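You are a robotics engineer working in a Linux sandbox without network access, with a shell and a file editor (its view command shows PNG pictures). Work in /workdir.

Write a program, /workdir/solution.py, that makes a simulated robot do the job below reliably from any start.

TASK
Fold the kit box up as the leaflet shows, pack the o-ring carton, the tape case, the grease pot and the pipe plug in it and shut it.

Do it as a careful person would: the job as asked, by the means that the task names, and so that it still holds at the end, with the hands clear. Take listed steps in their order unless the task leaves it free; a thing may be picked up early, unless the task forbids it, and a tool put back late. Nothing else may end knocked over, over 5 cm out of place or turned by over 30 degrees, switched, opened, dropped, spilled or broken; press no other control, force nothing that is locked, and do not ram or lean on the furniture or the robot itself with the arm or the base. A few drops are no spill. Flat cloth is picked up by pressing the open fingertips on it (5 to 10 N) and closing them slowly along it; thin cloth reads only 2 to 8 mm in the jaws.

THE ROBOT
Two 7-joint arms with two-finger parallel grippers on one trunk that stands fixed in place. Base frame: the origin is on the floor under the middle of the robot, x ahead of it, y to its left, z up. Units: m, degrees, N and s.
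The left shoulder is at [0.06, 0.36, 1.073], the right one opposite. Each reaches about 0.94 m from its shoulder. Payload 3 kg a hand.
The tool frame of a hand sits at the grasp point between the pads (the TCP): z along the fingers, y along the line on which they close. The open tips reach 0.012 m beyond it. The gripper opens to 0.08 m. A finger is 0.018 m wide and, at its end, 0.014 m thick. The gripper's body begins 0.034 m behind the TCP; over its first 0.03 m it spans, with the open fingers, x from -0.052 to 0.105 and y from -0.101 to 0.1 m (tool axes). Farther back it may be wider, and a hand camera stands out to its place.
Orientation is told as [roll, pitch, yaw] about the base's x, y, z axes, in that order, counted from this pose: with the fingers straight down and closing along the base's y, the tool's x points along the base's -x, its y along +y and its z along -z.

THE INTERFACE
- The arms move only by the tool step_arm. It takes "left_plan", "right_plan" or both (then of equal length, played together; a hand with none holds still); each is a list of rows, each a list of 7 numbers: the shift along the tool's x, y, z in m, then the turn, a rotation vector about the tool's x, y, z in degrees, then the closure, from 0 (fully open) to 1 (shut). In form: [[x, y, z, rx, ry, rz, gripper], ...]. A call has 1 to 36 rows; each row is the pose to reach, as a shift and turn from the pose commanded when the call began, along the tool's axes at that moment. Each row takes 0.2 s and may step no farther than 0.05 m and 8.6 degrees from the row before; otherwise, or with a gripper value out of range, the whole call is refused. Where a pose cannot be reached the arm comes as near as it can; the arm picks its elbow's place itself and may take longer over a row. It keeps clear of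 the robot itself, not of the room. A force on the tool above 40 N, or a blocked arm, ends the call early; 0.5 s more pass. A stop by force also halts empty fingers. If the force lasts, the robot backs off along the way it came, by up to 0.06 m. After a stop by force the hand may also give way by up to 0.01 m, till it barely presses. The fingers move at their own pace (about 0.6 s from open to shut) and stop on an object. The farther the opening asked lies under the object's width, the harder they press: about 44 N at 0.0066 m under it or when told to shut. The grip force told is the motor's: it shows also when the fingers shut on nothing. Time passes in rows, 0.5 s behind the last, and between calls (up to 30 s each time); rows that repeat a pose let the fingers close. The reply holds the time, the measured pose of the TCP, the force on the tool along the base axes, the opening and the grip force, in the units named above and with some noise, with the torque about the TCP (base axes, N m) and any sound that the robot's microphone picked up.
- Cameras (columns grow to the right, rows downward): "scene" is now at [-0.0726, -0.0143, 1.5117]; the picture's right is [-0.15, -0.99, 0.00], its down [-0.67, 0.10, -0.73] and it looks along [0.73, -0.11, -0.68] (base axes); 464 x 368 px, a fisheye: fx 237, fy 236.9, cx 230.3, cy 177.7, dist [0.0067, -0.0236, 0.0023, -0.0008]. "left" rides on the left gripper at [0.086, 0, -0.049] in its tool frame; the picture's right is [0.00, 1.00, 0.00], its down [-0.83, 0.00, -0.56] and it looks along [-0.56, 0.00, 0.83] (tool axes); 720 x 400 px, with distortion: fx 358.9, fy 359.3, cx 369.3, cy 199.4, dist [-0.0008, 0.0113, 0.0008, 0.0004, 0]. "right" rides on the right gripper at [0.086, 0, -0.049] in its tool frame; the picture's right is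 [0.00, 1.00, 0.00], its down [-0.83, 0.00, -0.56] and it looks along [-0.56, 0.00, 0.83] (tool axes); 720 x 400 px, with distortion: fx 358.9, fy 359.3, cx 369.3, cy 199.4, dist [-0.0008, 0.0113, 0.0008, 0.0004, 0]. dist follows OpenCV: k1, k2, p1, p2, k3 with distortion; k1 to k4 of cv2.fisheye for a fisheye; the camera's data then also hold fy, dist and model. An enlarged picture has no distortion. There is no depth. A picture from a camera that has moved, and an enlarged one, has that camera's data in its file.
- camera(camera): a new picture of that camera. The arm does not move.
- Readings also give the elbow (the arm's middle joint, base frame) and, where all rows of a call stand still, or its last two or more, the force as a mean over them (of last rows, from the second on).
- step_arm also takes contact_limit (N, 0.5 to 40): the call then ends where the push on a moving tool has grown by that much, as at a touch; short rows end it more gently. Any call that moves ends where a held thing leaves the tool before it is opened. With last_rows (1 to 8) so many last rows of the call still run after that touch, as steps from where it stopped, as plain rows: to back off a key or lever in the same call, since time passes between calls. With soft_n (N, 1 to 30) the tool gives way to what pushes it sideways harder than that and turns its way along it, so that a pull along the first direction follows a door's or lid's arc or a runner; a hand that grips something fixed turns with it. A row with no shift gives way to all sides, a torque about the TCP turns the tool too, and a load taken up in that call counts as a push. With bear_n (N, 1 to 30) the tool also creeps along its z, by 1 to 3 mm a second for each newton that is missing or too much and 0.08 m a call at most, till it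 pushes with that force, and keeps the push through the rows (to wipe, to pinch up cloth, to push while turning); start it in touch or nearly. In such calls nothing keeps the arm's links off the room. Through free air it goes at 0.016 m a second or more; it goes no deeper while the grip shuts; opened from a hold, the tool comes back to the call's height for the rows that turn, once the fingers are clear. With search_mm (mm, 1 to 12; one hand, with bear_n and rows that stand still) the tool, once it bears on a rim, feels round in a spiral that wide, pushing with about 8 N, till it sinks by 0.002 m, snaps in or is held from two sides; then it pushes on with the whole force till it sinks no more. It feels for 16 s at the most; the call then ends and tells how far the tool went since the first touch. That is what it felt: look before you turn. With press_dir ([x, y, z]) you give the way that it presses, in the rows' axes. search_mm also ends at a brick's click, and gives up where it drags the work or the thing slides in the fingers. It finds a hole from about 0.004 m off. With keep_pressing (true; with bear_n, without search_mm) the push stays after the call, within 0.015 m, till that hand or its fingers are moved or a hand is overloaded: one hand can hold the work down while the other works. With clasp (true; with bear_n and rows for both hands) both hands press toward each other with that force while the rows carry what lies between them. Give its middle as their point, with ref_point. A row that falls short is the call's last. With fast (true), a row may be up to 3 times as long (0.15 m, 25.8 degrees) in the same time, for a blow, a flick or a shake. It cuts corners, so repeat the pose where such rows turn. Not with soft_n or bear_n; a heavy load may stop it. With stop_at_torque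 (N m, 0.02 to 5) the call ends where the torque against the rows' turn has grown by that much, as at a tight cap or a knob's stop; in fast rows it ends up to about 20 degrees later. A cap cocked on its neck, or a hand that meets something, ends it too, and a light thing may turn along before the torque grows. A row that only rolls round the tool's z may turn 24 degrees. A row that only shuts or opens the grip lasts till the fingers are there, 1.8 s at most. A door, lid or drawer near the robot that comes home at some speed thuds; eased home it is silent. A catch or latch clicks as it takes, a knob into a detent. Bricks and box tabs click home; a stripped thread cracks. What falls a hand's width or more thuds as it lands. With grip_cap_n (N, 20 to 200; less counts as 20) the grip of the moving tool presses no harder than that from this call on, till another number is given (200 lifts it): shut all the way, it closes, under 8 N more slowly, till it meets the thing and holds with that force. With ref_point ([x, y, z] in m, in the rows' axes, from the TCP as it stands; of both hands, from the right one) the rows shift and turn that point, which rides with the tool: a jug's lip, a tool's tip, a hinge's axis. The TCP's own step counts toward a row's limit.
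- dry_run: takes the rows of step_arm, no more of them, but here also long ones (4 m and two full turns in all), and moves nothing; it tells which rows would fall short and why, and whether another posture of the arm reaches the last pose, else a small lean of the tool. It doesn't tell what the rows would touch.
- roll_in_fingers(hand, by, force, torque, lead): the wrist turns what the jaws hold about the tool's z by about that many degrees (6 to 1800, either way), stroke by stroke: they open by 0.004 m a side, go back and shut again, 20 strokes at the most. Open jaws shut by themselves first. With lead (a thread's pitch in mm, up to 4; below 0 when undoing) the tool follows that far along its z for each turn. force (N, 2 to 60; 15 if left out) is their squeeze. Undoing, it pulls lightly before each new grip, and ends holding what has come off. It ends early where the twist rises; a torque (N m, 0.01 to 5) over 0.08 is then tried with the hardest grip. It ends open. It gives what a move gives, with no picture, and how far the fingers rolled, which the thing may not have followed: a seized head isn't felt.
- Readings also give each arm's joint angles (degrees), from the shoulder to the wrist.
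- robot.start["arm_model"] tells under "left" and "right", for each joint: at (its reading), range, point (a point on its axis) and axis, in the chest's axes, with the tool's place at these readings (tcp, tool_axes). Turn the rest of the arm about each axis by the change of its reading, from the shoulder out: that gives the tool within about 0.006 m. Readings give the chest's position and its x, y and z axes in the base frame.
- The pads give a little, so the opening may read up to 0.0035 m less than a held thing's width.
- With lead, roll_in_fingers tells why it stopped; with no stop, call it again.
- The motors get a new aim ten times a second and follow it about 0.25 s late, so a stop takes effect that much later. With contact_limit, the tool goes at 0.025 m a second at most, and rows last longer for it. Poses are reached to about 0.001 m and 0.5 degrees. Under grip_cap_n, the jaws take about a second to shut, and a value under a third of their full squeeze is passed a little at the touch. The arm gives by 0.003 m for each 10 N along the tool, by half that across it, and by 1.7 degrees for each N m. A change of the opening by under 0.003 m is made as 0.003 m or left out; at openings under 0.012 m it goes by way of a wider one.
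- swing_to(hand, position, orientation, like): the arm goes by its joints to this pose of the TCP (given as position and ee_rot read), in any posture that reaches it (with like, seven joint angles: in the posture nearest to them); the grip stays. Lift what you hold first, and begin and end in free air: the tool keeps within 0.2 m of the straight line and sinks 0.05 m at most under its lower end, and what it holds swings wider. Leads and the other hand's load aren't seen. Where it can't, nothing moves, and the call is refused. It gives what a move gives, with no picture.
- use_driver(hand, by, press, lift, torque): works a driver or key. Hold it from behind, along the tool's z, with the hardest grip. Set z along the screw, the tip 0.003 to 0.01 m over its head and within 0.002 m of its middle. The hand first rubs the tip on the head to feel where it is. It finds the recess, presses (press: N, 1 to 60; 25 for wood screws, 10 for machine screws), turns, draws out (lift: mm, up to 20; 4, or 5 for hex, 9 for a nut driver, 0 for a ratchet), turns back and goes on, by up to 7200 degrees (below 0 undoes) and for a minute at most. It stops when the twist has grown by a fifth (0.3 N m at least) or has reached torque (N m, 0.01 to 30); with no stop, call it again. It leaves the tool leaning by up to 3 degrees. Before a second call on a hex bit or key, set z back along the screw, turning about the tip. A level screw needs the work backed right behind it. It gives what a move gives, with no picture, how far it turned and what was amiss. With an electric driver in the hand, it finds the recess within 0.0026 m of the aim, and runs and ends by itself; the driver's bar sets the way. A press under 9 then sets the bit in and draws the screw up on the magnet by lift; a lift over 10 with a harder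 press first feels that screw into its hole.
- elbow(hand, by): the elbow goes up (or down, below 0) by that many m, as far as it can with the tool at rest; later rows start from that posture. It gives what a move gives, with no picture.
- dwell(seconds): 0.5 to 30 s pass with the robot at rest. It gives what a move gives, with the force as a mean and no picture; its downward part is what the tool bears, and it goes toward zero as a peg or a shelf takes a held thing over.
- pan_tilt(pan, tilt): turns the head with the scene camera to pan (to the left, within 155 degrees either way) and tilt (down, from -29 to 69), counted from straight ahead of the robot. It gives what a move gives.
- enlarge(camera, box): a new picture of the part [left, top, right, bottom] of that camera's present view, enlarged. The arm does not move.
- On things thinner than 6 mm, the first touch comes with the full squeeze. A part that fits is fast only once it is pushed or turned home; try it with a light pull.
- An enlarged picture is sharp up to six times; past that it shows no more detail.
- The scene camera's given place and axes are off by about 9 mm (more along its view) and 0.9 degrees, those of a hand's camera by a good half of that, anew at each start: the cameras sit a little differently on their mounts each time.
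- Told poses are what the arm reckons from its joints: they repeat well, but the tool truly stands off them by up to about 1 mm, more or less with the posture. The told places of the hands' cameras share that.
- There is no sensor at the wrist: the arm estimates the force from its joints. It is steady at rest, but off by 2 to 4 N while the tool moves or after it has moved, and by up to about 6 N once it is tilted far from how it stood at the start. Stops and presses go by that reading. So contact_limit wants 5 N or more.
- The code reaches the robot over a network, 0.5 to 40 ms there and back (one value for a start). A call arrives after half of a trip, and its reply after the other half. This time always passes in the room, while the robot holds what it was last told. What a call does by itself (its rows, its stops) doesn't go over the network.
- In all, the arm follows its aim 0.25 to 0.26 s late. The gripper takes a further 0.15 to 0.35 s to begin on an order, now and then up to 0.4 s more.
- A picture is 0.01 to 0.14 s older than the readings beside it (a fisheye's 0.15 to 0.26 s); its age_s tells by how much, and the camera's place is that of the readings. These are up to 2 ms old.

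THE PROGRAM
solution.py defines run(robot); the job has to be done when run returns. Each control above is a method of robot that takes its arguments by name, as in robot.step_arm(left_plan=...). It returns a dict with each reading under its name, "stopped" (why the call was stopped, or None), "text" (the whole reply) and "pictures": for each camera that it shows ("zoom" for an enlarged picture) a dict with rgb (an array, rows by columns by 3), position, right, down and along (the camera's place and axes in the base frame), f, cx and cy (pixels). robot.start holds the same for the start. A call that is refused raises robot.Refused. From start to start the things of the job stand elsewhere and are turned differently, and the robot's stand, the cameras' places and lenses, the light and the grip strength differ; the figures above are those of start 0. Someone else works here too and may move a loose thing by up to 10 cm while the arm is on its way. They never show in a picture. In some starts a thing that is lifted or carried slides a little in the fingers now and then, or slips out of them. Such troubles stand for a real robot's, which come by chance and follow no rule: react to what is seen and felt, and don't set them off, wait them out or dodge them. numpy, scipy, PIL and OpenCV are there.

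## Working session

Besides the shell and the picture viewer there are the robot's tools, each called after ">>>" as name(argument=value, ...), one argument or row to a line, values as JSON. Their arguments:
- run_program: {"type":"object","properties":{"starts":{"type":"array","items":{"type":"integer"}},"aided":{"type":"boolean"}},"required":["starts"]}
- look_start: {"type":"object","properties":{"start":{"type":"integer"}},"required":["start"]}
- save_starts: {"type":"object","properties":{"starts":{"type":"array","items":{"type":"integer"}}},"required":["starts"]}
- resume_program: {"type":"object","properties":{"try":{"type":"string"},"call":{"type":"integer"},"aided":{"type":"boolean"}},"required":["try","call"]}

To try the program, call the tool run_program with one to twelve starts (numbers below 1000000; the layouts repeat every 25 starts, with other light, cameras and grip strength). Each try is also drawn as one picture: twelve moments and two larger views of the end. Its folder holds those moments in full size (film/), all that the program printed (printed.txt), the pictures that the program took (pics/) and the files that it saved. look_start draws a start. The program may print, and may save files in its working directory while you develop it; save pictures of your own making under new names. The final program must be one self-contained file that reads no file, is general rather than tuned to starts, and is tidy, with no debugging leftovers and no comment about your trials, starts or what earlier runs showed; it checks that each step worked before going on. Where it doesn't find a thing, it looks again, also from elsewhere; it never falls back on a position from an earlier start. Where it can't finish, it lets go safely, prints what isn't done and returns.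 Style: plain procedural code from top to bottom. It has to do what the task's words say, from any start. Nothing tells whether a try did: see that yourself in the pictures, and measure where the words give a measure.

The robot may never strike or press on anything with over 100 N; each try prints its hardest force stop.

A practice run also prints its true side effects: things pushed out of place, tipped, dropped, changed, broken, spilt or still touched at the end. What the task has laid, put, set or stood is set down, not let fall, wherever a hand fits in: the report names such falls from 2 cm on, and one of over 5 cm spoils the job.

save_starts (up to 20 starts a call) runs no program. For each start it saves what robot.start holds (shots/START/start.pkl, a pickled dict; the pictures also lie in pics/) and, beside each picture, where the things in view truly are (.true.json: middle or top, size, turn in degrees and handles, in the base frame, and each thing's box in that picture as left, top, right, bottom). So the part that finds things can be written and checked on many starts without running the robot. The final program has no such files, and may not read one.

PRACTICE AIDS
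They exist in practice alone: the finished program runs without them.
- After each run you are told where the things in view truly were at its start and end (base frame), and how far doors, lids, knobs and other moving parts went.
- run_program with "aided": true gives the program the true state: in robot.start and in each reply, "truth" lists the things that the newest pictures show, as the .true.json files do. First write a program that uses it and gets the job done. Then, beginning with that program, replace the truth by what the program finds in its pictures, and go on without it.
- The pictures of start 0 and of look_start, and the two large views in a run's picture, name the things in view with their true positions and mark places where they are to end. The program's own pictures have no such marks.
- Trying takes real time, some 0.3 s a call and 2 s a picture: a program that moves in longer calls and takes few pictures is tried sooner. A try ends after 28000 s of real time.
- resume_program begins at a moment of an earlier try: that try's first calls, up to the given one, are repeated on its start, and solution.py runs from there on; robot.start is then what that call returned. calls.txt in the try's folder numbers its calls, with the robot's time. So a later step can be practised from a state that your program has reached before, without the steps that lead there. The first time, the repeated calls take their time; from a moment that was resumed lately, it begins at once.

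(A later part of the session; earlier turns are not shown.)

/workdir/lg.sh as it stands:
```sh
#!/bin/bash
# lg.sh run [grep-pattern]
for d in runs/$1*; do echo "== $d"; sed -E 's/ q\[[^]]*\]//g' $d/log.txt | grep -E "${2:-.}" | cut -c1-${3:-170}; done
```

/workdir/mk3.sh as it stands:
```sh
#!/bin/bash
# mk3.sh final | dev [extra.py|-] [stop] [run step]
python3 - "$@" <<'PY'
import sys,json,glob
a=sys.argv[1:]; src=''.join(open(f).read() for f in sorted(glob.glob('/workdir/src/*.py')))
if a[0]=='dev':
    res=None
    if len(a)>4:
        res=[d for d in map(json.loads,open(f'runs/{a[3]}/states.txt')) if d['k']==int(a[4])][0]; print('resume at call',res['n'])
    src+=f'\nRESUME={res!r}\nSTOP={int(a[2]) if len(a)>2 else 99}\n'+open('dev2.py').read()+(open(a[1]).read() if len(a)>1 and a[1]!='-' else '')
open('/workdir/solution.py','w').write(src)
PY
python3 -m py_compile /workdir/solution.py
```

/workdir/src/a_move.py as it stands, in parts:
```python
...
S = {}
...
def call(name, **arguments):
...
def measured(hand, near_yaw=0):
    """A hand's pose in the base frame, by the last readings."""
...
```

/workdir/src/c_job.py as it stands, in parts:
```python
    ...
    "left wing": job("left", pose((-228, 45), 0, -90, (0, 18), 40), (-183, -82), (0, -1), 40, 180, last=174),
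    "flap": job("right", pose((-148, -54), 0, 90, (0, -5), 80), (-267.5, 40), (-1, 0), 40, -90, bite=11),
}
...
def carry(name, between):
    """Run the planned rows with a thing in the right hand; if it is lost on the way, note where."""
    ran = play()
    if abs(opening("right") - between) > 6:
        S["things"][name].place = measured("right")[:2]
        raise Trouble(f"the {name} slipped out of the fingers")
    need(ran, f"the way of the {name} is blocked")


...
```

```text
truly, at the start (base frame, m): kit box middle [0.543, -0.096, 0.761], turned 56.0 degrees; o-ring carton middle [0.826, -0.318, 0.775], turned -45.0 degrees; kit box inside top [0.541, -0.095, 0.763], turned 56.0 degrees; tape case middle [0.891, -0.385, 0.774], turned -45.0 degrees; grease pot middle [0.767, -0.378, 0.775], turned -45.0 degrees; pipe plug middle [0.833, -0.444, 0.775], turned -30.0 degrees; outlet tailpiece middle [0.717, 0.048, 0.791], turned -159.0 degrees; outlet union nut middle [0.711, 0.066, 0.791], turned 21.0 degrees; clear check valve middle [0.689, 0.123, 0.791], turned 21.0 degrees; kit box right side middle [0.605, -0.005, 0.761], turned to -0.0 degrees (shut 90.0, open 0.0); kit box right front ear middle [0.69, -0.063, 0.761], turned to 0.0 degrees (shut 90.0, open 0.0); inlet union nut middle [0.667, 0.18, 0.791], turned -159.0 degrees; kit box left front ear middle [0.565, -0.245, 0.761], turned to 0.0 degrees (shut 90.0, open 0.0); kit box right back ear middle [0.523, 0.051, 0.761], turned to -0.0 degrees (shut 90.0, open 0.0); kit box left side middle [0.48, -0.188, 0.761], turned to -0.0 degrees (shut 90.0, open 0.0); inlet tailpiece middle [0.66, 0.197, 0.791], turned 21.0 degrees
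truly, at the end (base frame, m): kit box middle [0.585, -0.172, 0.761], turned 45.0 degrees; kit box wall top middle [0.637, -0.224, 0.81], turned to 89.1 degrees (shut 90.0, open 0.0); kit box front wall middle [0.64, -0.226, 0.786], turned to 89.4 degrees (shut 90.0, open 0.0); kit box lid flap middle [0.632, -0.218, 0.794], turned to 88.2 degrees (shut 90.0, open 0.0); kit box lid middle [0.58, -0.167, 0.811], turned to 91.2 degrees (shut 90.0, open 0.0); kit box back wall middle [0.531, -0.117, 0.786], turned to 87.3 degrees (shut 90.0, open 0.0); kit box left lid wing middle [0.526, -0.226, 0.793], turned to 96.1 degrees (shut 90.0, open 0.0); kit box right lid wing middle [0.64, -0.112, 0.793], turned to 95.8 degrees (shut 90.0, open 0.0); kit box left side middle [0.524, -0.233, 0.786], turned to 89.9 degrees (shut 90.0, open 0.0); kit box right side middle [0.647, -0.111, 0.786], turned to 89.6 degrees (shut 90.0, open 0.0); green goods tray middle [0.829, -0.38, 0.766], turned -45.0 degrees; blue parts tray middle [0.912, -0.183, 0.77], turned -43.0 degrees; outlet tailpiece middle [0.717, 0.048, 0.791], turned -159.0 degrees; outlet union nut middle [0.711, 0.066, 0.791], turned 21.0 degrees; clear check valve middle [0.689, 0.123, 0.791], turned 21.0 degrees; inlet union nut middle [0.667, 0.18, 0.791], turned -159.0 degrees
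truly, parts that move: kit box right side turns from 90 (shut) to 0 (open) degrees: -0 at the start, -0 to 144.1 on the way, 89.6 at the end; kit box right front ear turns from 90 (shut) to 0 (open) degrees: 0 at the start, -31.7 to 89.9 on the way, 89.6 at the end; kit box left front ear turns from 90 (shut) to 0 (open) degrees: 0 at the start, -31.1 to 91.2 on the way, 89.6 at the end; kit box right back ear turns from 90 (shut) to 0 (open) degrees: -0 at the start, -29.1 to 89.4 on the way, 89.4 at the end; kit box left side turns from 90 (shut) to 0 (open) degrees: -0 at the start, -0 to 148.6 on the way, 89.9 at the end; kit box lid turns from 90 (shut) to 0 (open) degrees: -0 at the start, -0.1 to 92.1 on the way, 91.2 at the end; kit box front wall turns from 90 (shut) to 0 (open) degrees: 0 at the start, 0 to 90.4 on the way, 89.4 at the end; kit box wall top turns from 90 (shut) to 0 (open) degrees: 0 at the start, 0 to 97.8 on the way, 89.1 at the end
The box is folded, packed and shut.

start 431: the program ran to its end; ended at 381 s after 163 calls; force stops 0; side effects: none; picture: runs/072_start431/film.png
truly, at the start (base frame, m): kit box middle [0.605, -0.089, 0.761], turned 50.0 degrees; o-ring carton middle [0.85, -0.279, 0.775], turned -43.0 degrees; kit box inside top [0.604, -0.087, 0.763], turned 50.0 degrees; tape case middle [0.917, -0.344, 0.774], turned -43.0 degrees; grease pot middle [0.793, -0.341, 0.775], turned -43.0 degrees; pipe plug middle [0.861, -0.404, 0.775], turned -28.0 degrees; kit box right back ear middle [0.599, 0.06, 0.761], turned to -0.0 degrees (shut 90.0, open 0.0); kit box right side middle [0.676, -0.003, 0.761], turned to -0.0 degrees (shut 90.0, open 0.0); outlet tailpiece middle [0.753, 0.084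, 0.791], turned -159.0 degrees; outlet union nut middle [0.746, 0.101, 0.791], turned 21.0 degrees; kit box back wall middle [0.528, -0.024, 0.761], turned to 0.0 degrees (shut 90.0, open 0.0); clear check valve middle [0.724, 0.158, 0.791], turned 21.0 degrees; kit box right lid wing middle [0.516, 0.116, 0.761], turned to 0.0 degrees (shut 90.0, open 0.0); kit box lid middle [0.454, 0.037, 0.761], turned to -0.0 degrees (shut 90.0, open 0.0); kit box right front ear middle [0.755, -0.069, 0.761], turned to 0.0 degrees (shut 90.0, open 0.0); inlet union nut middle [0.702, 0.215, 0.791], turned -159.0 degrees
truly, at the end (base frame, m): kit box middle [0.618, -0.137, 0.761], turned 46.0 degrees; kit box wall top middle [0.671, -0.188, 0.81], turned to 88.8 degrees (shut 90.0, open 0.0); kit box front wall middle [0.673, -0.191, 0.786], turned to 89.4 degrees (shut 90.0, open 0.0); kit box lid flap middle [0.665, -0.182, 0.793], turned to 88.1 degrees (shut 90.0, open 0.0); kit box lid middle [0.613, -0.132, 0.811], turned to 91.3 degrees (shut 90.0, open 0.0); kit box back wall middle [0.562, -0.082, 0.786], turned to 87.3 degrees (shut 90.0, open 0.0); kit box left lid wing middle [0.559, -0.192, 0.793], turned to 95.7 degrees (shut 90.0, open 0.0); kit box right lid wing middle [0.672, -0.077, 0.793], turned to 94.1 degrees (shut 90.0, open 0.0); kit box left side middle [0.557, -0.199, 0.786], turned to 89.9 degrees (shut 90.0, open 0.0); kit box right side middle [0.679, -0.075, 0.786], turned to 89.5 degrees (shut 90.0, open 0.0); green goods tray middle [0.855, -0.341, 0.766], turned -43.0 degrees; blue parts tray middle [0.948, -0.148, 0.77], turned -43.0 degrees; outlet tailpiece middle [0.753, 0.084, 0.791], turned -159.0 degrees; outlet union nut middle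 [0.746, 0.101, 0.791], turned 21.0 degrees; clear check valve middle [0.724, 0.158, 0.791], turned 21.0 degrees; inlet union nut middle [0.702, 0.215, 0.791], turned -159.0 degrees
truly, parts that move: kit box right back ear turns from 90 (shut) to 0 (open) degrees: -0 at the start, -28.5 to 89.4 on the way, 89.4 at the end; kit box right side turns from 90 (shut) to 0 (open) degrees: -0 at the start, -0 to 143.6 on the way, 89.5 at the end; kit box back wall turns from 90 (shut) to 0 (open) degrees: 0 at the start, -0.2 to 90.5 on the way, 87.3 at the end; kit box right lid wing turns from 90 (shut) to 0 (open) degrees: 0 at the start, 0 to 164.8 on the way, 94.1 at the end; kit box lid turns from 90 (shut) to 0 (open) degrees: -0 at the start, -0 to 92.1 on the way, 91.3 at the end; kit box right front ear turns from 90 (shut) to 0 (open) degrees: 0 at the start, -30.5 to 89.9 on the way, 89.6 at the end; kit box front wall turns from 90 (shut) to 0 (open) degrees: 0 at the start, 0 to 90.4 on the way, 89.4 at the end; kit box wall top turns from 90 (shut) to 0 (open) degrees: 0 at the start, 0 to 97.8 on the way, 88.8 at the end
The box is folded, packed and shut.

start 432: the program ran to its end; ended at 387 s after 171 calls; force stops 0; side effects: none; picture: runs/072_start432/film.png
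truly, at the start (base frame, m): kit box middle [0.549, -0.148, 0.761], turned 50.0 degrees; o-ring carton middle [0.792, -0.369, 0.775], turned -47.0 degrees; kit box inside top [0.548, -0.147, 0.763], turned 50.0 degrees; tape case middle [0.854, -0.438, 0.774], turned -47.0 degrees; grease pot middle [0.731, -0.426, 0.775], turned -47.0 degrees; pipe plug middle [0.794, -0.494, 0.775], turned -32.0 degrees; kit box right back ear middle [0.543, 0.001, 0.761], turned to -0.0 degrees (shut 90.0, open 0.0); kit box right lid wing middle [0.46, 0.057, 0.761], turned to 0.0 degrees (shut 90.0, open 0.0); clear check valve middle [0.653, 0.087, 0.791], turned 21.0 degrees; kit box back wall middle [0.472, -0.083, 0.761], turned to 0.0 degrees (shut 90.0, open 0.0); outlet union nut middle [0.675, 0.03, 0.791], turned 21.0 degrees; outlet tailpiece middle [0.682, 0.013, 0.791], turned -159.0 degrees; kit box lid middle [0.398, -0.023, 0.761], turned to -0.0 degrees (shut 90.0, open 0.0); inlet union nut middle [0.631, 0.144, 0.791], turned -159.0 degrees; kit box right side middle [0.62, -0.063, 0.761], turned to -0.0 degrees (shut 90.0, open 0.0); inlet tailpiece middle [0.625, 0.162, 0.791], turned 21.0 degrees
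truly, at the end (base frame, m): kit box middle [0.546, -0.21, 0.761], turned 45.0 degrees; kit box wall top middle [0.598, -0.262, 0.81], turned to 88.9 degrees (shut 90.0, open 0.0); kit box front wall middle [0.6, -0.264, 0.786], turned to 89.4 degrees (shut 90.0, open 0.0); kit box lid flap middle [0.592, -0.256, 0.79], turned to 87.1 degrees (shut 90.0, open 0.0); kit box lid middle [0.541, -0.205, 0.81], turned to 92.5 degrees (shut 90.0, open 0.0); kit box back wall middle [0.49, -0.155, 0.786], turned to 87.4 degrees (shut 90.0, open 0.0); kit box left lid wing middle [0.487, -0.264, 0.791], turned to 96.4 degrees (shut 90.0, open 0.0); kit box right lid wing middle [0.599, -0.15, 0.791], turned to 95.9 degrees (shut 90.0, open 0.0); kit box left side middle [0.485, -0.272, 0.786], turned to 89.8 degrees (shut 90.0, open 0.0); kit box right side middle [0.607, -0.148, 0.786], turned to 89.5 degrees (shut 90.0, open 0.0); green goods tray middle [0.792, -0.43, 0.766], turned -47.0 degrees; blue parts tray middle [0.877, -0.219, 0.77], turned -43.0 degrees; outlet tailpiece middle [0.682, 0.013, 0.791], turned -159.0 degrees; outlet union nut middle [0.675, 0.03, 0.791], turned 21.0 degrees; clear check valve middle [0.653, 0.087, 0.791], turned 21.0 degrees; inlet union nut middle [0.631, 0.144, 0.791], turned -159.0 degrees
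truly, parts that move: kit box right back ear turns from 90 (shut) to 0 (open) degrees: -0 at the start, -28.7 to 89.4 on the way, 89.4 at the end; kit box right lid wing turns from 90 (shut) to 0 (open) degrees: 0 at the start, 0 to 165.2 on the way, 95.9 at the end; kit box back wall turns from 90 (shut) to 0 (open) degrees: 0 at the start, -0.6 to 90.5 on the way, 87.4 at the end; kit box lid turns from 90 (shut) to 0 (open) degrees: -0 at the start, -0.3 to 92.5 on the way, 92.5 at the end; kit box right side turns from 90 (shut) to 0 (open) degrees: -0 at the start, -0 to 144.1 on the way, 89.5 at the end; kit box front wall turns from 90 (shut) to 0 (open) degrees: 0 at the start, 0 to 90.4 on the way, 89.4 at the end; kit box wall top turns from 90 (shut) to 0 (open) degrees: 0 at the start, 0 to 97.8 on the way, 88.9 at the end; kit box inner wall turns from 90 (shut) to 0 (open) degrees: 0 at the start, 0 to 106 on the way, 90.2 at the end
The box is folded, packed and shut.

start 433: the program ran to its end; ended at 470 s after 206 calls; force stops 0; side effects: none; picture: runs/072_start433/film.png
truly, at the start (base frame, m): kit box middle [0.641, 0.016, 0.761], turned 26.0 degrees; o-ring carton middle [0.853, -0.231, 0.775], turned -34.0 degrees; kit box inside top [0.64, 0.018, 0.763], turned 26.0 degrees; tape case middle [0.929, -0.285, 0.774], turned -34.0 degrees; grease pot middle [0.806, -0.301, 0.775], turned -34.0 degrees; pipe plug middle [0.883, -0.353, 0.775], turned -19.0 degrees; clear check valve middle [0.724, 0.229, 0.791], turned 21.0 degrees; outlet union nut middle [0.746, 0.172, 0.791], turned 21.0 degrees; outlet tailpiece middle [0.753, 0.154, 0.791], turned -159.0 degrees; inlet union nut middle [0.702, 0.286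, 0.791], turned -159.0 degrees; kit box right lid wing middle [0.645, 0.24, 0.761], turned to 0.0 degrees (shut 90.0, open 0.0); kit box lid middle [0.556, 0.193, 0.761], turned to -0.0 degrees (shut 90.0, open 0.0); kit box back wall middle [0.597, 0.107, 0.761], turned to 0.0 degrees (shut 90.0, open 0.0); inlet tailpiece middle [0.695, 0.303, 0.791], turned 21.0 degrees; kit box right back ear middle [0.697, 0.155, 0.761], turned to -0.0 degrees (shut 90.0, open 0.0); kit box lid flap middle [0.516, 0.275, 0.761], turned to 0.0 degrees (shut 90.0, open 0.0)
truly, at the end (base frame, m): kit box middle [0.619, -0.059, 0.761], turned 45.0 degrees; kit box wall top middle [0.672, -0.111, 0.81], turned to 88.8 degrees (shut 90.0, open 0.0); kit box front wall middle [0.674, -0.113, 0.786], turned to 89.4 degrees (shut 90.0, open 0.0); kit box lid flap middle [0.666, -0.105, 0.791], turned to 87.5 degrees (shut 90.0, open 0.0); kit box lid middle [0.614, -0.054, 0.81], turned to 92.0 degrees (shut 90.0, open 0.0); kit box back wall middle [0.564, -0.005, 0.786], turned to 87.3 degrees (shut 90.0, open 0.0); kit box left lid wing middle [0.56, -0.114, 0.792], turned to 95.0 degrees (shut 90.0, open 0.0); kit box right lid wing middle [0.673, 0.001, 0.792], turned to 94.2 degrees (shut 90.0, open 0.0); kit box left side middle [0.559, -0.121, 0.786], turned to 90.1 degrees (shut 90.0, open 0.0); kit box right side middle [0.68, 0.002, 0.786], turned to 89.6 degrees (shut 90.0, open 0.0); green goods tray middle [0.867, -0.291, 0.766], turned -34.0 degrees; blue parts tray middle [0.948, -0.077, 0.77], turned -43.0 degrees; outlet tailpiece middle [0.753, 0.154, 0.791], turned -159.0 degrees; outlet union nut middle [0.746, 0.172, 0.791], turned 21.0 degrees; clear check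 valve middle [0.724, 0.229, 0.791], turned 21.0 degrees; inlet union nut middle [0.702, 0.286, 0.791], turned -159.0 degrees
truly, parts that move: kit box right lid wing turns from 90 (shut) to 0 (open) degrees: 0 at the start, 0 to 164.8 on the way, 94.2 at the end; kit box lid turns from 90 (shut) to 0 (open) degrees: -0 at the start, -0 to 92.1 on the way, 92 at the end; kit box back wall turns from 90 (shut) to 0 (open) degrees: 0 at the start, -0.4 to 90.5 on the way, 87.3 at the end; kit box right back ear turns from 90 (shut) to 0 (open) degrees: -0 at the start, -29 to 89.4 on the way, 89.4 at the end; kit box lid flap turns from 90 (shut) to 0 (open) degrees: 0 at the start, 0 to 97 on the way, 87.5 at the end; kit box front wall turns from 90 (shut) to 0 (open) degrees: 0 at the start, 0 to 90.4 on the way, 89.4 at the end; kit box wall top turns from 90 (shut) to 0 (open) degrees: 0 at the start, 0 to 97.7 on the way, 88.8 at the end; kit box inner wall turns from 90 (shut) to 0 (open) degrees: 0 at the start, 0 to 107.4 on the way, 90.4 at the end
The box is folded, packed and shut.

start 434: the program ran to its end; ended at 409 s after 183 calls; force stops 0; side effects: none; picture: runs/072_start434/film.png
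truly, at the start (base frame, m): kit box middle [0.64, -0.038, 0.761], turned 38.0 degrees; o-ring carton middle [0.843, -0.212, 0.775], turned -42.0 degrees; kit box inside top [0.639, -0.036, 0.763], turned 38.0 degrees; tape case middle [0.912, -0.275, 0.774], turned -42.0 degrees; grease pot middle [0.788, -0.275, 0.775], turned -42.0 degrees; pipe plug middle [0.857, -0.336, 0.775], turned -27.0 degrees; kit box left lid wing middle [0.438, 0.057, 0.761], turned to 0.0 degrees (shut 90.0, open 0.0); kit box lid middle [0.519, 0.117, 0.761], turned to -0.0 degrees (shut 90.0, open 0.0); kit box left back ear middle [0.491, -0.027, 0.761], turned to -0.0 degrees (shut 90.0, open 0.0); kit box back wall middle [0.578, 0.042, 0.761], turned to 0.0 degrees (shut 90.0, open 0.0); kit box lid flap middle [0.463, 0.188, 0.761], turned to 0.0 degrees (shut 90.0, open 0.0); kit box right lid wing middle [0.596, 0.181, 0.761], turned to 0.0 degrees (shut 90.0, open 0.0); kit box left side middle [0.553, -0.106, 0.761], turned to -0.0 degrees (shut 90.0, open 0.0); kit box right back ear middle [0.665, 0.109, 0.761], turned to -0.0 degrees (shut 90.0, open 0.0); kit box right side middle [0.727, 0.031, 0.761], turned to -0.0 degrees (shut 90.0, open 0.0); kit box left front ear middle [0.617, -0.186, 0.761], turned to 0.0 degrees (shut 90.0, open 0.0)
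truly, at the end (base frame, m): kit box middle [0.614, -0.067, 0.761], turned 46.0 degrees; kit box wall top middle [0.667, -0.118, 0.81], turned to 89.0 degrees (shut 90.0, open 0.0); kit box lid flap middle [0.661, -0.112, 0.794], turned to 88.3 degrees (shut 90.0, open 0.0); kit box front wall middle [0.669, -0.12, 0.786], turned to 89.4 degrees (shut 90.0, open 0.0); kit box back wall middle [0.558, -0.013, 0.786], turned to 87.3 degrees (shut 90.0, open 0.0); kit box lid middle [0.609, -0.062, 0.812], turned to 91.0 degrees (shut 90.0, open 0.0); kit box left lid wing middle [0.555, -0.122, 0.794], turned to 95.6 degrees (shut 90.0, open 0.0); kit box right lid wing middle [0.667, -0.006, 0.794], turned to 93.9 degrees (shut 90.0, open 0.0); kit box left side middle [0.554, -0.129, 0.786], turned to 90.0 degrees (shut 90.0, open 0.0); kit box right side middle [0.674, -0.004, 0.786], turned to 89.5 degrees (shut 90.0, open 0.0); green goods tray middle [0.85, -0.273, 0.766], turned -42.0 degrees; blue parts tray middle [0.948, -0.077, 0.77], turned -43.0 degrees; outlet tailpiece middle [0.753, 0.154, 0.791], turned -159.0 degrees; outlet union nut middle [0.746, 0.172, 0.791], turned 21.0 degrees; clear check valve middle [0.724, 0.229, 0.791], turned 21.0 degrees; inlet union nut middle [0.702, 0.286, 0.791], turned -159.0 degrees
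truly, parts that move: kit box left lid wing turns from 90 (shut) to 0 (open) degrees: 0 at the start, 0 to 164.7 on the way, 95.6 at the end; kit box lid turns from 90 (shut) to 0 (open) degrees: -0 at the start, -0.1 to 92.1 on the way, 91 at the end; kit box left back ear turns from 90 (shut) to 0 (open) degrees: -0 at the start, -32.1 to 90.1 on the way, 89.4 at the end; kit box back wall turns from 90 (shut) to 0 (open) degrees: 0 at the start, -0.3 to 90.5 on the way, 87.3 at the end; kit box lid flap turns from 90 (shut) to 0 (open) degrees: 0 at the start, 0 to 96 on the way, 88.3 at the end; kit box right lid wing turns from 90 (shut) to 0 (open) degrees: 0 at the start, 0 to 164.7 on the way, 93.9 at the end; kit box left side turns from 90 (shut) to 0 (open) degrees: -0 at the start, -0 to 148.9 on the way, 90 at the end; kit box right back ear turns from 90 (shut) to 0 (open) degrees: -0 at the start, -28.7 to 89.4 on the way, 89.4 at the end
The box is folded, packed and shut.

start 435: the program ran to its end; ended at 383 s after 167 calls; force stops 0; side effects: none; picture: runs/072_start435/film.png
truly, at the start (base frame, m): kit box middle [0.612, -0.036, 0.761], turned 46.0 degrees; o-ring carton middle [0.823, -0.21, 0.775], turned -42.0 degrees; kit box inside top [0.611, -0.034, 0.763], turned 46.0 degrees; tape case middle [0.891, -0.274, 0.774], turned -42.0 degrees; grease pot middle [0.767, -0.273, 0.775], turned -42.0 degrees; pipe plug middle [0.836, -0.335, 0.775], turned -27.0 degrees; kit box right lid wing middle [0.539, 0.175, 0.761], turned to 0.0 degrees (shut 90.0, open 0.0); kit box lid middle [0.471, 0.101, 0.761], turned to -0.0 degrees (shut 90.0, open 0.0); kit box right back ear middle [0.617, 0.113, 0.761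], turned to -0.0 degrees (shut 90.0, open 0.0); kit box back wall middle [0.54, 0.035, 0.761], turned to 0.0 degrees (shut 90.0, open 0.0); kit box lid flap middle [0.406, 0.165, 0.761], turned to 0.0 degrees (shut 90.0, open 0.0); kit box left lid wing middle [0.399, 0.032, 0.761], turned to 0.0 degrees (shut 90.0, open 0.0); clear check valve middle [0.724, 0.228, 0.791], turned 21.0 degrees; outlet union nut middle [0.746, 0.171, 0.791], turned 21.0 degrees; kit box right side middle [0.689, 0.044, 0.761], turned to -0.0 degrees (shut 90.0, open 0.0); kit box left back ear middle [0.463, -0.045, 0.761], turned to -0.0 degrees (shut 90.0, open 0.0)
truly, at the end (base frame, m): kit box middle [0.616, -0.063, 0.761], turned 45.0 degrees; kit box wall top middle [0.668, -0.116, 0.81], turned to 88.6 degrees (shut 90.0, open 0.0); kit box front wall middle [0.67, -0.118, 0.786], turned to 89.4 degrees (shut 90.0, open 0.0); kit box lid flap middle [0.662, -0.11, 0.793], turned to 87.8 degrees (shut 90.0, open 0.0); kit box lid middle [0.611, -0.058, 0.811], turned to 91.6 degrees (shut 90.0, open 0.0); kit box back wall middle [0.561, -0.008, 0.786], turned to 87.3 degrees (shut 90.0, open 0.0); kit box left lid wing middle [0.556, -0.117, 0.793], turned to 96.6 degrees (shut 90.0, open 0.0); kit box right lid wing middle [0.67, -0.004, 0.793], turned to 94.0 degrees (shut 90.0, open 0.0); kit box left side middle [0.554, -0.124, 0.786], turned to 90.0 degrees (shut 90.0, open 0.0); kit box right side middle [0.677, -0.002, 0.786], turned to 89.5 degrees (shut 90.0, open 0.0); green goods tray middle [0.828, -0.271, 0.766], turned -42.0 degrees; blue parts tray middle [0.948, -0.078, 0.77], turned -43.0 degrees; outlet tailpiece middle [0.753, 0.154, 0.791], turned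 -159.0 degrees; outlet union nut middle [0.746, 0.171, 0.791], turned 21.0 degrees; clear check valve middle [0.724, 0.228, 0.791], turned 21.0 degrees; inlet union nut middle [0.702, 0.286, 0.791], turned -159.0 degrees
truly, parts that move: kit box right lid wing turns from 90 (shut) to 0 (open) degrees: 0 at the start, 0 to 164.3 on the way, 94 at the end; kit box lid turns from 90 (shut) to 0 (open) degrees: -0 at the start, -0 to 92.1 on the way, 91.6 at the end; kit box right back ear turns from 90 (shut) to 0 (open) degrees: -0 at the start, -28.7 to 89.4 on the way, 89.4 at the end; kit box back wall turns from 90 (shut) to 0 (open) degrees: 0 at the start, -0.3 to 90.5 on the way, 87.3 at the end; kit box lid flap turns from 90 (shut) to 0 (open) degrees: 0 at the start, 0 to 96.1 on the way, 87.8 at the end; kit box left lid wing turns from 90 (shut) to 0 (open) degrees: 0 at the start, 0 to 166 on the way, 96.6 at the end; kit box right side turns from 90 (shut) to 0 (open) degrees: -0 at the start, -0 to 144.1 on the way, 89.5 at the end; kit box left back ear turns from 90 (shut) to 0 (open) degrees: -0 at the start, -34.1 to 90.1 on the way, 89.4 at the end
The box is folded, packed and shut.
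```

```bash
cd /workdir; ./lg.sh 072 "TROUBLE|STOP.*limit|REFUSED|Traceback|! [^h]|thud" 200
```

```text
== runs/072_start424
TROUBLE 91 the flap did not come off the table
== runs/072_start425
== runs/072_start426
== runs/072_start427
== runs/072_start428
TROUBLE 95 the flap did not come off the table
== runs/072_start429
   STOP stopped in row 3 (right hand): the force on the tool passed its limit at 40 N (the readings are from after the stop); the commanded pose is now the measured one
TROUBLE 78 a move ended early
   STOP stopped in row 9 (left hand): the force on the tool passed its limit at 40 N (the readings are from after the stop); the commanded pose is now the measured one
TROUBLE 99 a move ended early
TROUBLE 119 the flap does not stand
== runs/072_start430
   STOP stopped in row 11 (right hand): the force on the tool passed its limit at 40 N (the readings are from after the stop); the commanded pose is now the measured on
   STOP stopped in row 9 (left hand): the force on the tool passed its limit at 40 N (the readings are from after the stop); the commanded pose is now the measured one
TROUBLE 89 a move ended early
TROUBLE 124 the fingers do not get round the o-ring carton
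== runs/072_start431
== runs/072_start432
== runs/072_start433
TROUBLE 84 the left wing does not stand
TROUBLE 134 the o-ring carton slipped out of the fingers
== runs/072_start434
TROUBLE 110 the fingers do not get round the o-ring carton
== runs/072_start435
```

```bash
cd /workdir; f(){ sed -E 's/ q\[[^]]*\]//g' runs/072_start$1/log.txt | grep -B$3 -A$4 -E "$2" | cut -c1-165; echo ------; }; f 424 TROUBLE 6 0; f 428 TROUBLE 6 0; f 429 TROUBLE 8 0; f 430 "TROUBLE" 8 0;  f 433 TROUBLE 8 0; f 434 TROUBLE 6 9
```

```text
#85 t=227 L[-273 40 85] F[0 0 -0] g80.0 R[-148 -54 85] F[1 1 1] g80.0 |  box[1.1 -0.7 -0.4]
   look@87 moved [0.1 0.1 0.1] sup 0.69 flap=0(1.2) err [-0.2 1.2 0.5] home 10
#88 t=230 R[-148 -55 3.6] F[-1 -5 18] g80.0 |  box[1.0 -0.8 -0.5]
#89 t=238 L[-245 40 29.9] F[1 1 1] g80.0 R[-145 -53 3.7] F[4 -5 25] g80.0 | flap=9 box[4.5 -1.6 -1.5]
#90 t=239 L[-245 40 29.9] F[0 1 1] g80.0 R[-145 -53 3.7] F[4 -5 25] g80.0 |  box[4.5 -1.6 -1.5]
   look@91 moved [3.6 -2.6 -1.4] sup 0.59 flap=8(0.4) err [-1.3 -0.2 0.1] home 7
TROUBLE 91 the flap did not come off the table
------
#89 t=231 L[-273 40 85] F[-2 -1 -0] g80.0 R[-148 -54 85] F[-1 -0 0] g79.5 |  box[1.2 -1.1 -0.0]
   look@91 moved [-0.0 0.2 -0.0] sup 0.68 flap=0(1.3) err [0.0 1.8 -0.0] home 8
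#92 t=234 R[-148 -54 3.4] F[-3 -6 19] g79.5 |  box[1.3 -1.3 0.0]
#93 t=242 L[-246 40 29.3] F[-3 0 -0] g80.0 R[-145 -53 3.4] F[6 -5 26] g79.4 | flap=11 box[5.5 -2.8 -1.0]
#94 t=243 L[-246 39 29.4] F[-3 -0 -0] g80.0 R[-145 -53 3.4] F[6 -5 26] g79.4 |  box[5.5 -2.8 -1.0]
   look@95 moved [3.7 -3.8 -1.2] sup 0.60 flap=12(0.3) err [-1.9 0.5 -0.2] home 5
TROUBLE 95 the flap did not come off the table
------
#71 t=193 L[-228 45 85] F[0 1 -2] g40.0 R[-183 -88 85] F[1 -1 1] g79.6 |  box[-0.5 -0.9 -0.2]
   look@73 moved [0.0 -0.6 -0.0] sup 0.84 LW=0(1.3) err [0.5 -0.2 0.2] home 4
#74 t=196 L[-228 45 5.5] F[-6 -4 21] g39.8 |  box[-0.5 -0.3 -0.2]
#75 t=204 L[-227 49 5.6] F[-4 5 21] g39.8 R[-182 -64 31] F[3 -13 7] g80.0 | LW=49 box[1.6 4.7 -0.2]
#76 t=206 L[-227 49 5.6] F[-5 4 22] g39.8 R[-183 -89 15.9] F[1 0 -1] g79.6 | LW=22 box[1.6 4.7 -0.2]
#77 t=213 L[-228 45 5.6] F[-4 4 22] g39.8 R[-183 -64 8.6] F[0 -2 4] g0.0 | LW=167 box[0.3 0.8 -0.2]
#78 t=214 L[-228 45 6.0] F[2 2 1] g40.0 R[-183 -63 8.0] F[1 -3 2] g0.2 | LW=169 box[-0.4 1.5 0.8]
   STOP stopped in row 3 (right hand): the force on the tool passed its limit at 40 N (the readings are from after the stop); the commanded pose is now the measured 
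TROUBLE 78 a move ended early
--
#92 t=237 L[-228 45 84] F[-1 0 1] g40.0 R[-183 -88 84] F[2 -2 -0] g80.0 |  box[-0.1 -0.7 -0.1]
   look@94 moved [0.7 -0.1 0.2] sup 0.82 LW=96(1.1) err [1.0 -0.1 0.3] home 5
== 9 @94 fold up the lid's flap
#95 t=240 L[-273 40 84] F[-2 2 -2] g80.0 R[-148 -54 84] F[2 -1 0] g80.0 |  box[-0.8 -0.6 -0.3]
   look@97 moved [0.2 0.4 0.2] sup 0.66 flap=0(1.2) err [1.5 -0.0 0.5] home 6
#98 t=244 R[-148 -54 4.4] F[-2 -9 23] g80.0 |  box[-1.0 -1.0 -0.5]
#99 t=246 L[-269 40 2.0] F[-0 -0 2] g80.0 R[-148 -54 4.8] F[0 -1 2] g80.0 |  box[0.4 -1.0 -0.5]
   STOP stopped in row 9 (left hand): the force on the tool passed its limit at 40 N (the readings are from after the stop); the commanded pose is now the measured o
TROUBLE 99 a move ended early
--
#110 t=265 L[-273 39 85] F[-1 2 1] g80.0 R[-148 -54 84] F[1 -1 0] g80.0 |  box[0.6 -0.7 -0.1]
   look@112 moved [0.5 0.7 0.3] sup 0.62 flap=0(1.2) err [0.9 1.1 0.3] home 6
#113 t=268 R[-148 -53 4.4] F[-1 -9 20] g80.0 |  box[0.1 -1.4 -0.3]
#114 t=276 L[-249 39 27.1] F[-1 0 -1] g80.0 R[-143 -51 4.4] F[8 -6 24] g79.8 | flap=10 box[5.7 -2.9 -1.3]
#115 t=277 L[-245 39 29.7] F[-1 2 1] g80.0 R[-143 -51 4.4] F[8 -6 24] g79.8 |  box[5.0 -2.2 -1.3]
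   look@116 moved [-1.7 -3.3 -1.5] sup 0.36 flap=102(0.0) err [-5.6 4.0 -0.2] home 7
#117 t=283 L[-241 39 84] F[0 1 -0] g80.0 R[-144 -55 85] F[1 -1 -1] g80.0 |  box[5.3 1.3 0.2]
   look@119 moved [5.6 2.5 0.6] sup 0.64 flap=10(1.2) err [1.0 0.7 0.5] home 8
TROUBLE 119 the flap does not stand
------
#82 t=221 L[-229 42 84] F[-1 1 -0] g40.0 R[-183 -111 85] F[0 0 -1] g0.0 | LW=96 box[0.5 2.2 0.2]
   look@84 moved [-0.3 1.6 0.5] sup 0.84 LW=96(1.3) err [-0.9 0.1 0.3] home 9
== 9 @84 fold up the lid's flap
#85 t=223 L[-273 41 85] F[-1 1 0] g80.0 R[-147 -54 85] F[-0 0 -0] g80.0 |  box[0.7 0.6 -0.3]
   look@87 moved [-0.5 0.2 -0.2] sup 0.67 flap=0(1.2) err [-1.1 0.6 0.1] home 9
#88 t=226 R[-147 -54 3.4] F[0 -2 18] g80.0 |  box[1.3 0.3 -0.1]
#89 t=228 L[-269 40 2.6] F[-1 0 1] g80.0 R[-147 -54 3.7] F[-1 1 2] g80.0 |  box[1.3 0.3 -0.1]
   STOP stopped in row 9 (left hand): the force on the tool passed its limit at 40 N (the readings are from after the stop); the commanded pose is now the measured o
TROUBLE 89 a move ended early
--
   thing@120 pipe plug 0.98 [370 -14.9] 0 r0 err [-0.0 -0.5] z15 tilt0
   grip [826 -319 11.0 136 -0.0 0.0 60] (38, 56) lean 0 stretch 684 hind 0
#121 t=299 R[276 69 84] F[-0 1 -1] g60.0 |  box[0.3 0.2 0.3]
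   thing@122 o-ring carton 0.96 [275 68] 136 r0 err [-0.6 -0.5] z15 tilt0
   grip [825 -318 11.0 136 -0.0 0.0 60] (38, 56) lean 0 stretch 683 hind 0
#123 t=301 R[275 69 35] F[0 1 1] g60.0 |  box[0.3 0.2 0.3]
#124 t=302 R[275 69 25.7] F[-1 -0 3] g60.0 |  box[0.3 0.2 0.3]
   STOP stopped in row 5 (right hand): the force on the tool changed by as much as was asked; the commanded pose now lies on the row's line, as far along as the tool
TROUBLE 124 the fingers do not get round the o-ring carton
------
#75 t=202 L[-228 44 84] F[-1 -1 3] g40.0 R[-183 -88 85] F[-0 0 -0] g80.1 |  box[0.8 1.1 0.4]
   look@77 moved [0.5 0.1 -0.1] sup 0.82 LW=0(1.3) err [-0.9 -0.5 -0.5] home 2
#78 t=206 L[-227 44 5.4] F[-5 -6 22] g40.0 |  box[0.3 1.0 0.5]
#79 t=214 L[-227 49 5.4] F[-4 3 20] g40.0 R[-184 -60 31] F[0 0 -0] g80.1 |  box[1.6 6.7 0.5]
#80 t=215 L[-227 49 5.4] F[-4 3 20] g40.0 R[-183 -88 15.8] F[0 -0 -0] g80.1 |  box[1.6 6.7 0.5]
#81 t=223 L[-227 44 5.4] F[-3 2 20] g40.0 R[-184 -64 7.6] F[0 1 1] g0.0 |  box[0.9 2.6 0.5]
#82 t=229 L[-229 41 85] F[-2 0 -0] g40.0 R[-184 -112 85] F[-0 1 -0] g0.0 |  box[0.9 1.2 0.5]
   look@84 moved [0.0 1.4 0.6] sup 0.77 LW=2(1.3) err [-0.5 0.8 0.1] home 8
TROUBLE 84 the left wing does not stand
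--
   grip [852 -231 11.7 146 -5.8 3.9 60] (38, 56) lean 7 stretch 701 hind 0
#128 t=331 R[284 46 35] F[-1 0 1] g59.4 |  box[1.5 0.8 0.5]
#129 t=333 R[287 47 12.5] F[1 2 -1] g59.4 |  box[1.5 0.8 0.5]
#130 t=337 R[287 47 12.4] F[1 2 -1] g36.7 |  box[1.5 0.8 0.5]
#131 t=339 R[129 26.9 75] F[1 2 -0] g36.7 |  box[1.5 0.8 0.5]
   look@133 moved [0.4 0.0 -0.1] sup 0.51 err [-1.3 0.3 -0.6] home 8
#134 t=341 R[24.1 27.6 43] F[-0 1 1] g26.4 |  box[1.1 0.8 0.6]
   STOP stopped in row 8 (right hand): the held thing left the tool; the commanded pose is now the measured one
TROUBLE 134 the o-ring carton slipped out of the fingers
------
#107 t=282 R[261 56 86] F[-1 1 1] g59.6 |  box[0.9 0.3 -0.2]
   thing@108 o-ring carton 0.97 [265 57] 138 r0 err [-0.8 0.7] z15 tilt0
   grip [843 -212 11.6 138 -4.5 4.0 60] (38, 56) lean 6 stretch 700 hind 0
#109 t=283 R[264 56 35] F[-2 1 0] g59.6 |  box[0.9 0.3 -0.2]
#110 t=285 R[265 57 26.6] F[-1 2 1] g59.6 |  box[0.9 0.3 -0.2]
   STOP stopped in row 5 (right hand): the force on the tool changed by as much as was asked; the commanded pose now lies on the row's line, as far along as the tool
TROUBLE 110 the fingers do not get round the o-ring carton
#111 t=288 L[-221 -109 100] F[-0 -1 -1] g79.8 R[264 56 99] F[1 0 0] g73.6 |  box[0.9 0.3 -0.2]
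#112 t=289 L[-222 -109 210] F[0 1 1] g79.8 R[265 56 209] F[-0 1 0] g73.6 |  box[0.9 0.3 -0.2]
#113 t=290 R[190 55 209] F[-1 2 -0] g73.6 |  box[0.9 0.3 -0.2]
#114 t=291 L[-199 -109 210] F[0 2 0] g79.8 |  box[0.9 0.3 -0.2]
#115 t=293 L[-201 0.3 210] F[-1 2 0] g79.8 R[69 -1.7 209] F[-1 1 -2] g79.6 |  box[0.9 0.3 -0.2]
   look@119 moved [-0.2 0.0 -0.0] sup 0.89 err [-1.0 0.6 0.2] home 1
   look@119 moved [-0.2 0.2 0.0] sup 0.89 err [-0.9 0.7 0.2] home 1
#120 t=297 R[239 40 190] F[0 2 0] g79.6 |  box[1.1 0.2 -0.2]
   thing@121 o-ring carton 0.97 [291 25.4] 140 r0 err [0.3 0.4] z15 tilt0
------
```

```bash
cd /workdir; sed -i 's/(-1, 0), 40, -90, bite=11)/(-1, 0), 40, -90, bite=10)/' src/c_job.py; sed -E 's/ q\[[^]]*\]//g' runs/072_start433/log.txt | sed -n '/TROUBLE 134/,/== 12/p' | cut -c1-150; cat x3.py
```

```text
TROUBLE 134 the o-ring carton slipped out of the fingers
#135 t=344 R[287 47 27.8] F[-1 2 0] g0.0 |  box[1.1 0.8 0.6]
#136 t=346 R[287 47 12.2] F[0 -0 -0] g0.0 |  box[1.1 0.8 0.6]
#137 t=349 L[-222 -110 100] F[-1 1 1] g79.9 R[287 47 99] F[1 1 -1] g14.1 |  box[1.1 0.8 0.6]
#138 t=350 L[-222 -110 210] F[-1 1 0] g79.9 R[286 48 210] F[1 1 -1] g14.1 |  box[1.1 0.8 0.6]
#139 t=352 R[189 47 210] F[-1 0 0] g14.1 |  box[1.1 0.8 0.6]
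#140 t=353 L[-200 -110 210] F[-2 1 0] g79.9 |  box[1.1 0.8 0.6]
#141 t=355 L[-200 0.1 210] F[-1 -1 0] g79.9 R[71 -0.0 209] F[-1 1 0] g79.6 |  box[1.1 0.8 0.6]
   look@145 moved [-0.6 -0.1 0.1] sup 0.84 err [-1.9 0.6 -0.4] home 9
#146 t=358 R[20.5 -0.3 151] F[0 -0 -1] g79.6 |  box[1.8 0.9 0.4]
   thing@147 o-ring carton 0.95 [20.9 27.8] 134 r0 err [-0.4 1.3] z14 tilt0
   grip [652 -54 11.0 134 -0.0 0.0 60] (38, 56) lean 0 stretch 584 hind 1
#148 t=360 R[21.4 27.7 85] F[1 2 -0] g59.6 |  box[1.8 0.9 0.4]
#149 t=362 R[20.6 -0.1 150] F[-1 0 -0] g79.6 |  box[1.8 0.9 0.4]
   thing@150 o-ring carton 0.95 [21.2 27.7] 134 r0 err [-0.3 1.0] z14 tilt0
   grip [652 -54 11.0 134 -0.0 0.0 60] (38, 56) lean 0 stretch 584 hind 1
#151 t=363 R[21.3 27.4 36] F[-0 -0 -0] g59.6 |  box[1.8 0.9 0.4]
#152 t=365 R[21.3 27.3 11.2] F[0 1 0] g59.6 |  box[1.8 0.9 0.4]
#153 t=369 R[21.3 27.4 11.2] F[-0 1 0] g36.7 |  box[1.8 0.9 0.4]
#154 t=371 R[23.4 26.4 20.4] F[-1 1 -0] g36.7 |  box[1.8 0.9 0.4]
#155 t=372 R[23.4 26.8 11.2] F[-0 -0 4] g36.7 |  box[1.8 0.9 0.4]
#156 t=375 R[23.4 26.3 90] F[-0 1 0] g45.8 |  box[1.8 0.9 0.4]
#157 t=377 R[20.3 -0.5 150] F[0 3 -1] g79.9 |  box[1.8 0.9 0.4]
   thing@158 o-ring carton 0.96 [22.7 26.9] 134 r0 err [-0.8 0.4] z14 tilt0
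== 12 @158 pack the tape case

# ---- practice only: short calls, to see the forces on the way
import sys
_go5=go
def go(**o):
    f=sys._getframe(1).f_code.co_name
    if f in SPLIT:
        hands=[h for h in HANDS if S['queue'][h]]; sync(); Q=S['queue']; n=SPLIT[f]
        for i in range(0,len(Q['left']),n):
            S['queue']={h:q[i:i+n] for h,q in Q.items()}; _go5(**o)
    else: _go5(**o)
SPLIT={'fold_panel':3}
```

View /workdir/runs/072_start433/film.png

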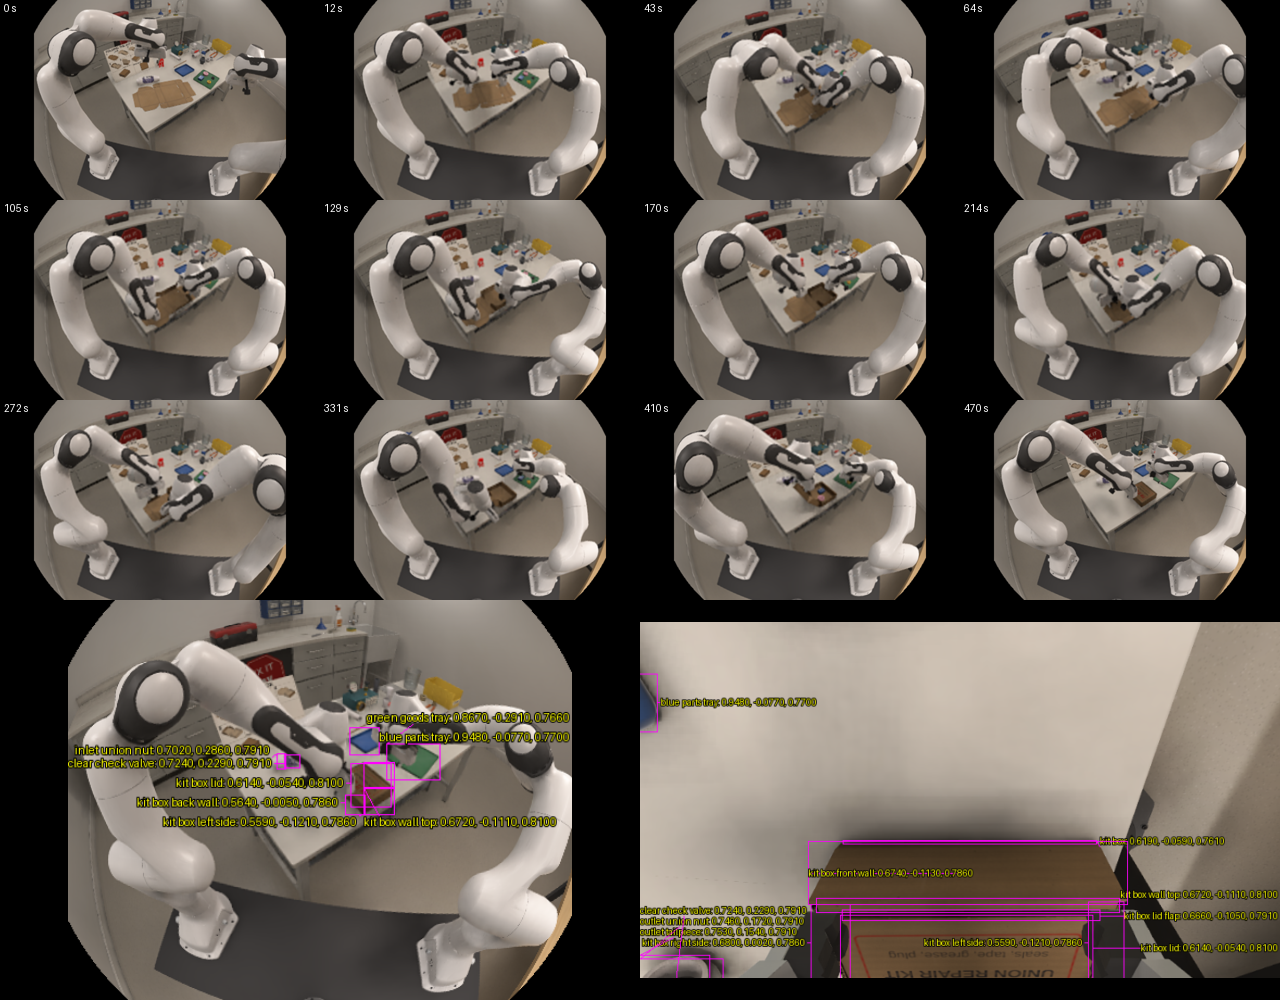

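```bash
cd /workdir; python3 - <<'E'
p='src/c_job.py'; s=open(p).read()
def rep(a,b):
    global s
    assert s.count(a)==1,(a,s.count(a)); s=s.replace(a,b)
rep('''    """Run the planned rows with a thing in the right hand; if it is lost on the way, note where."""''',
'''    """Run the planned rows with a thing in the right hand; if it is lost, note where and let the fingers settle."""''')
rep('''        S["things"][name].place = measured("right")[:2]
''','''        S["things"][name].place = measured("right")[:2]
        call("dwell", seconds=1.5)
''')
open(p,'w').write(s)
E
./mk3.sh dev; cp -r src keep/src_073
```

```text
(no output)
```

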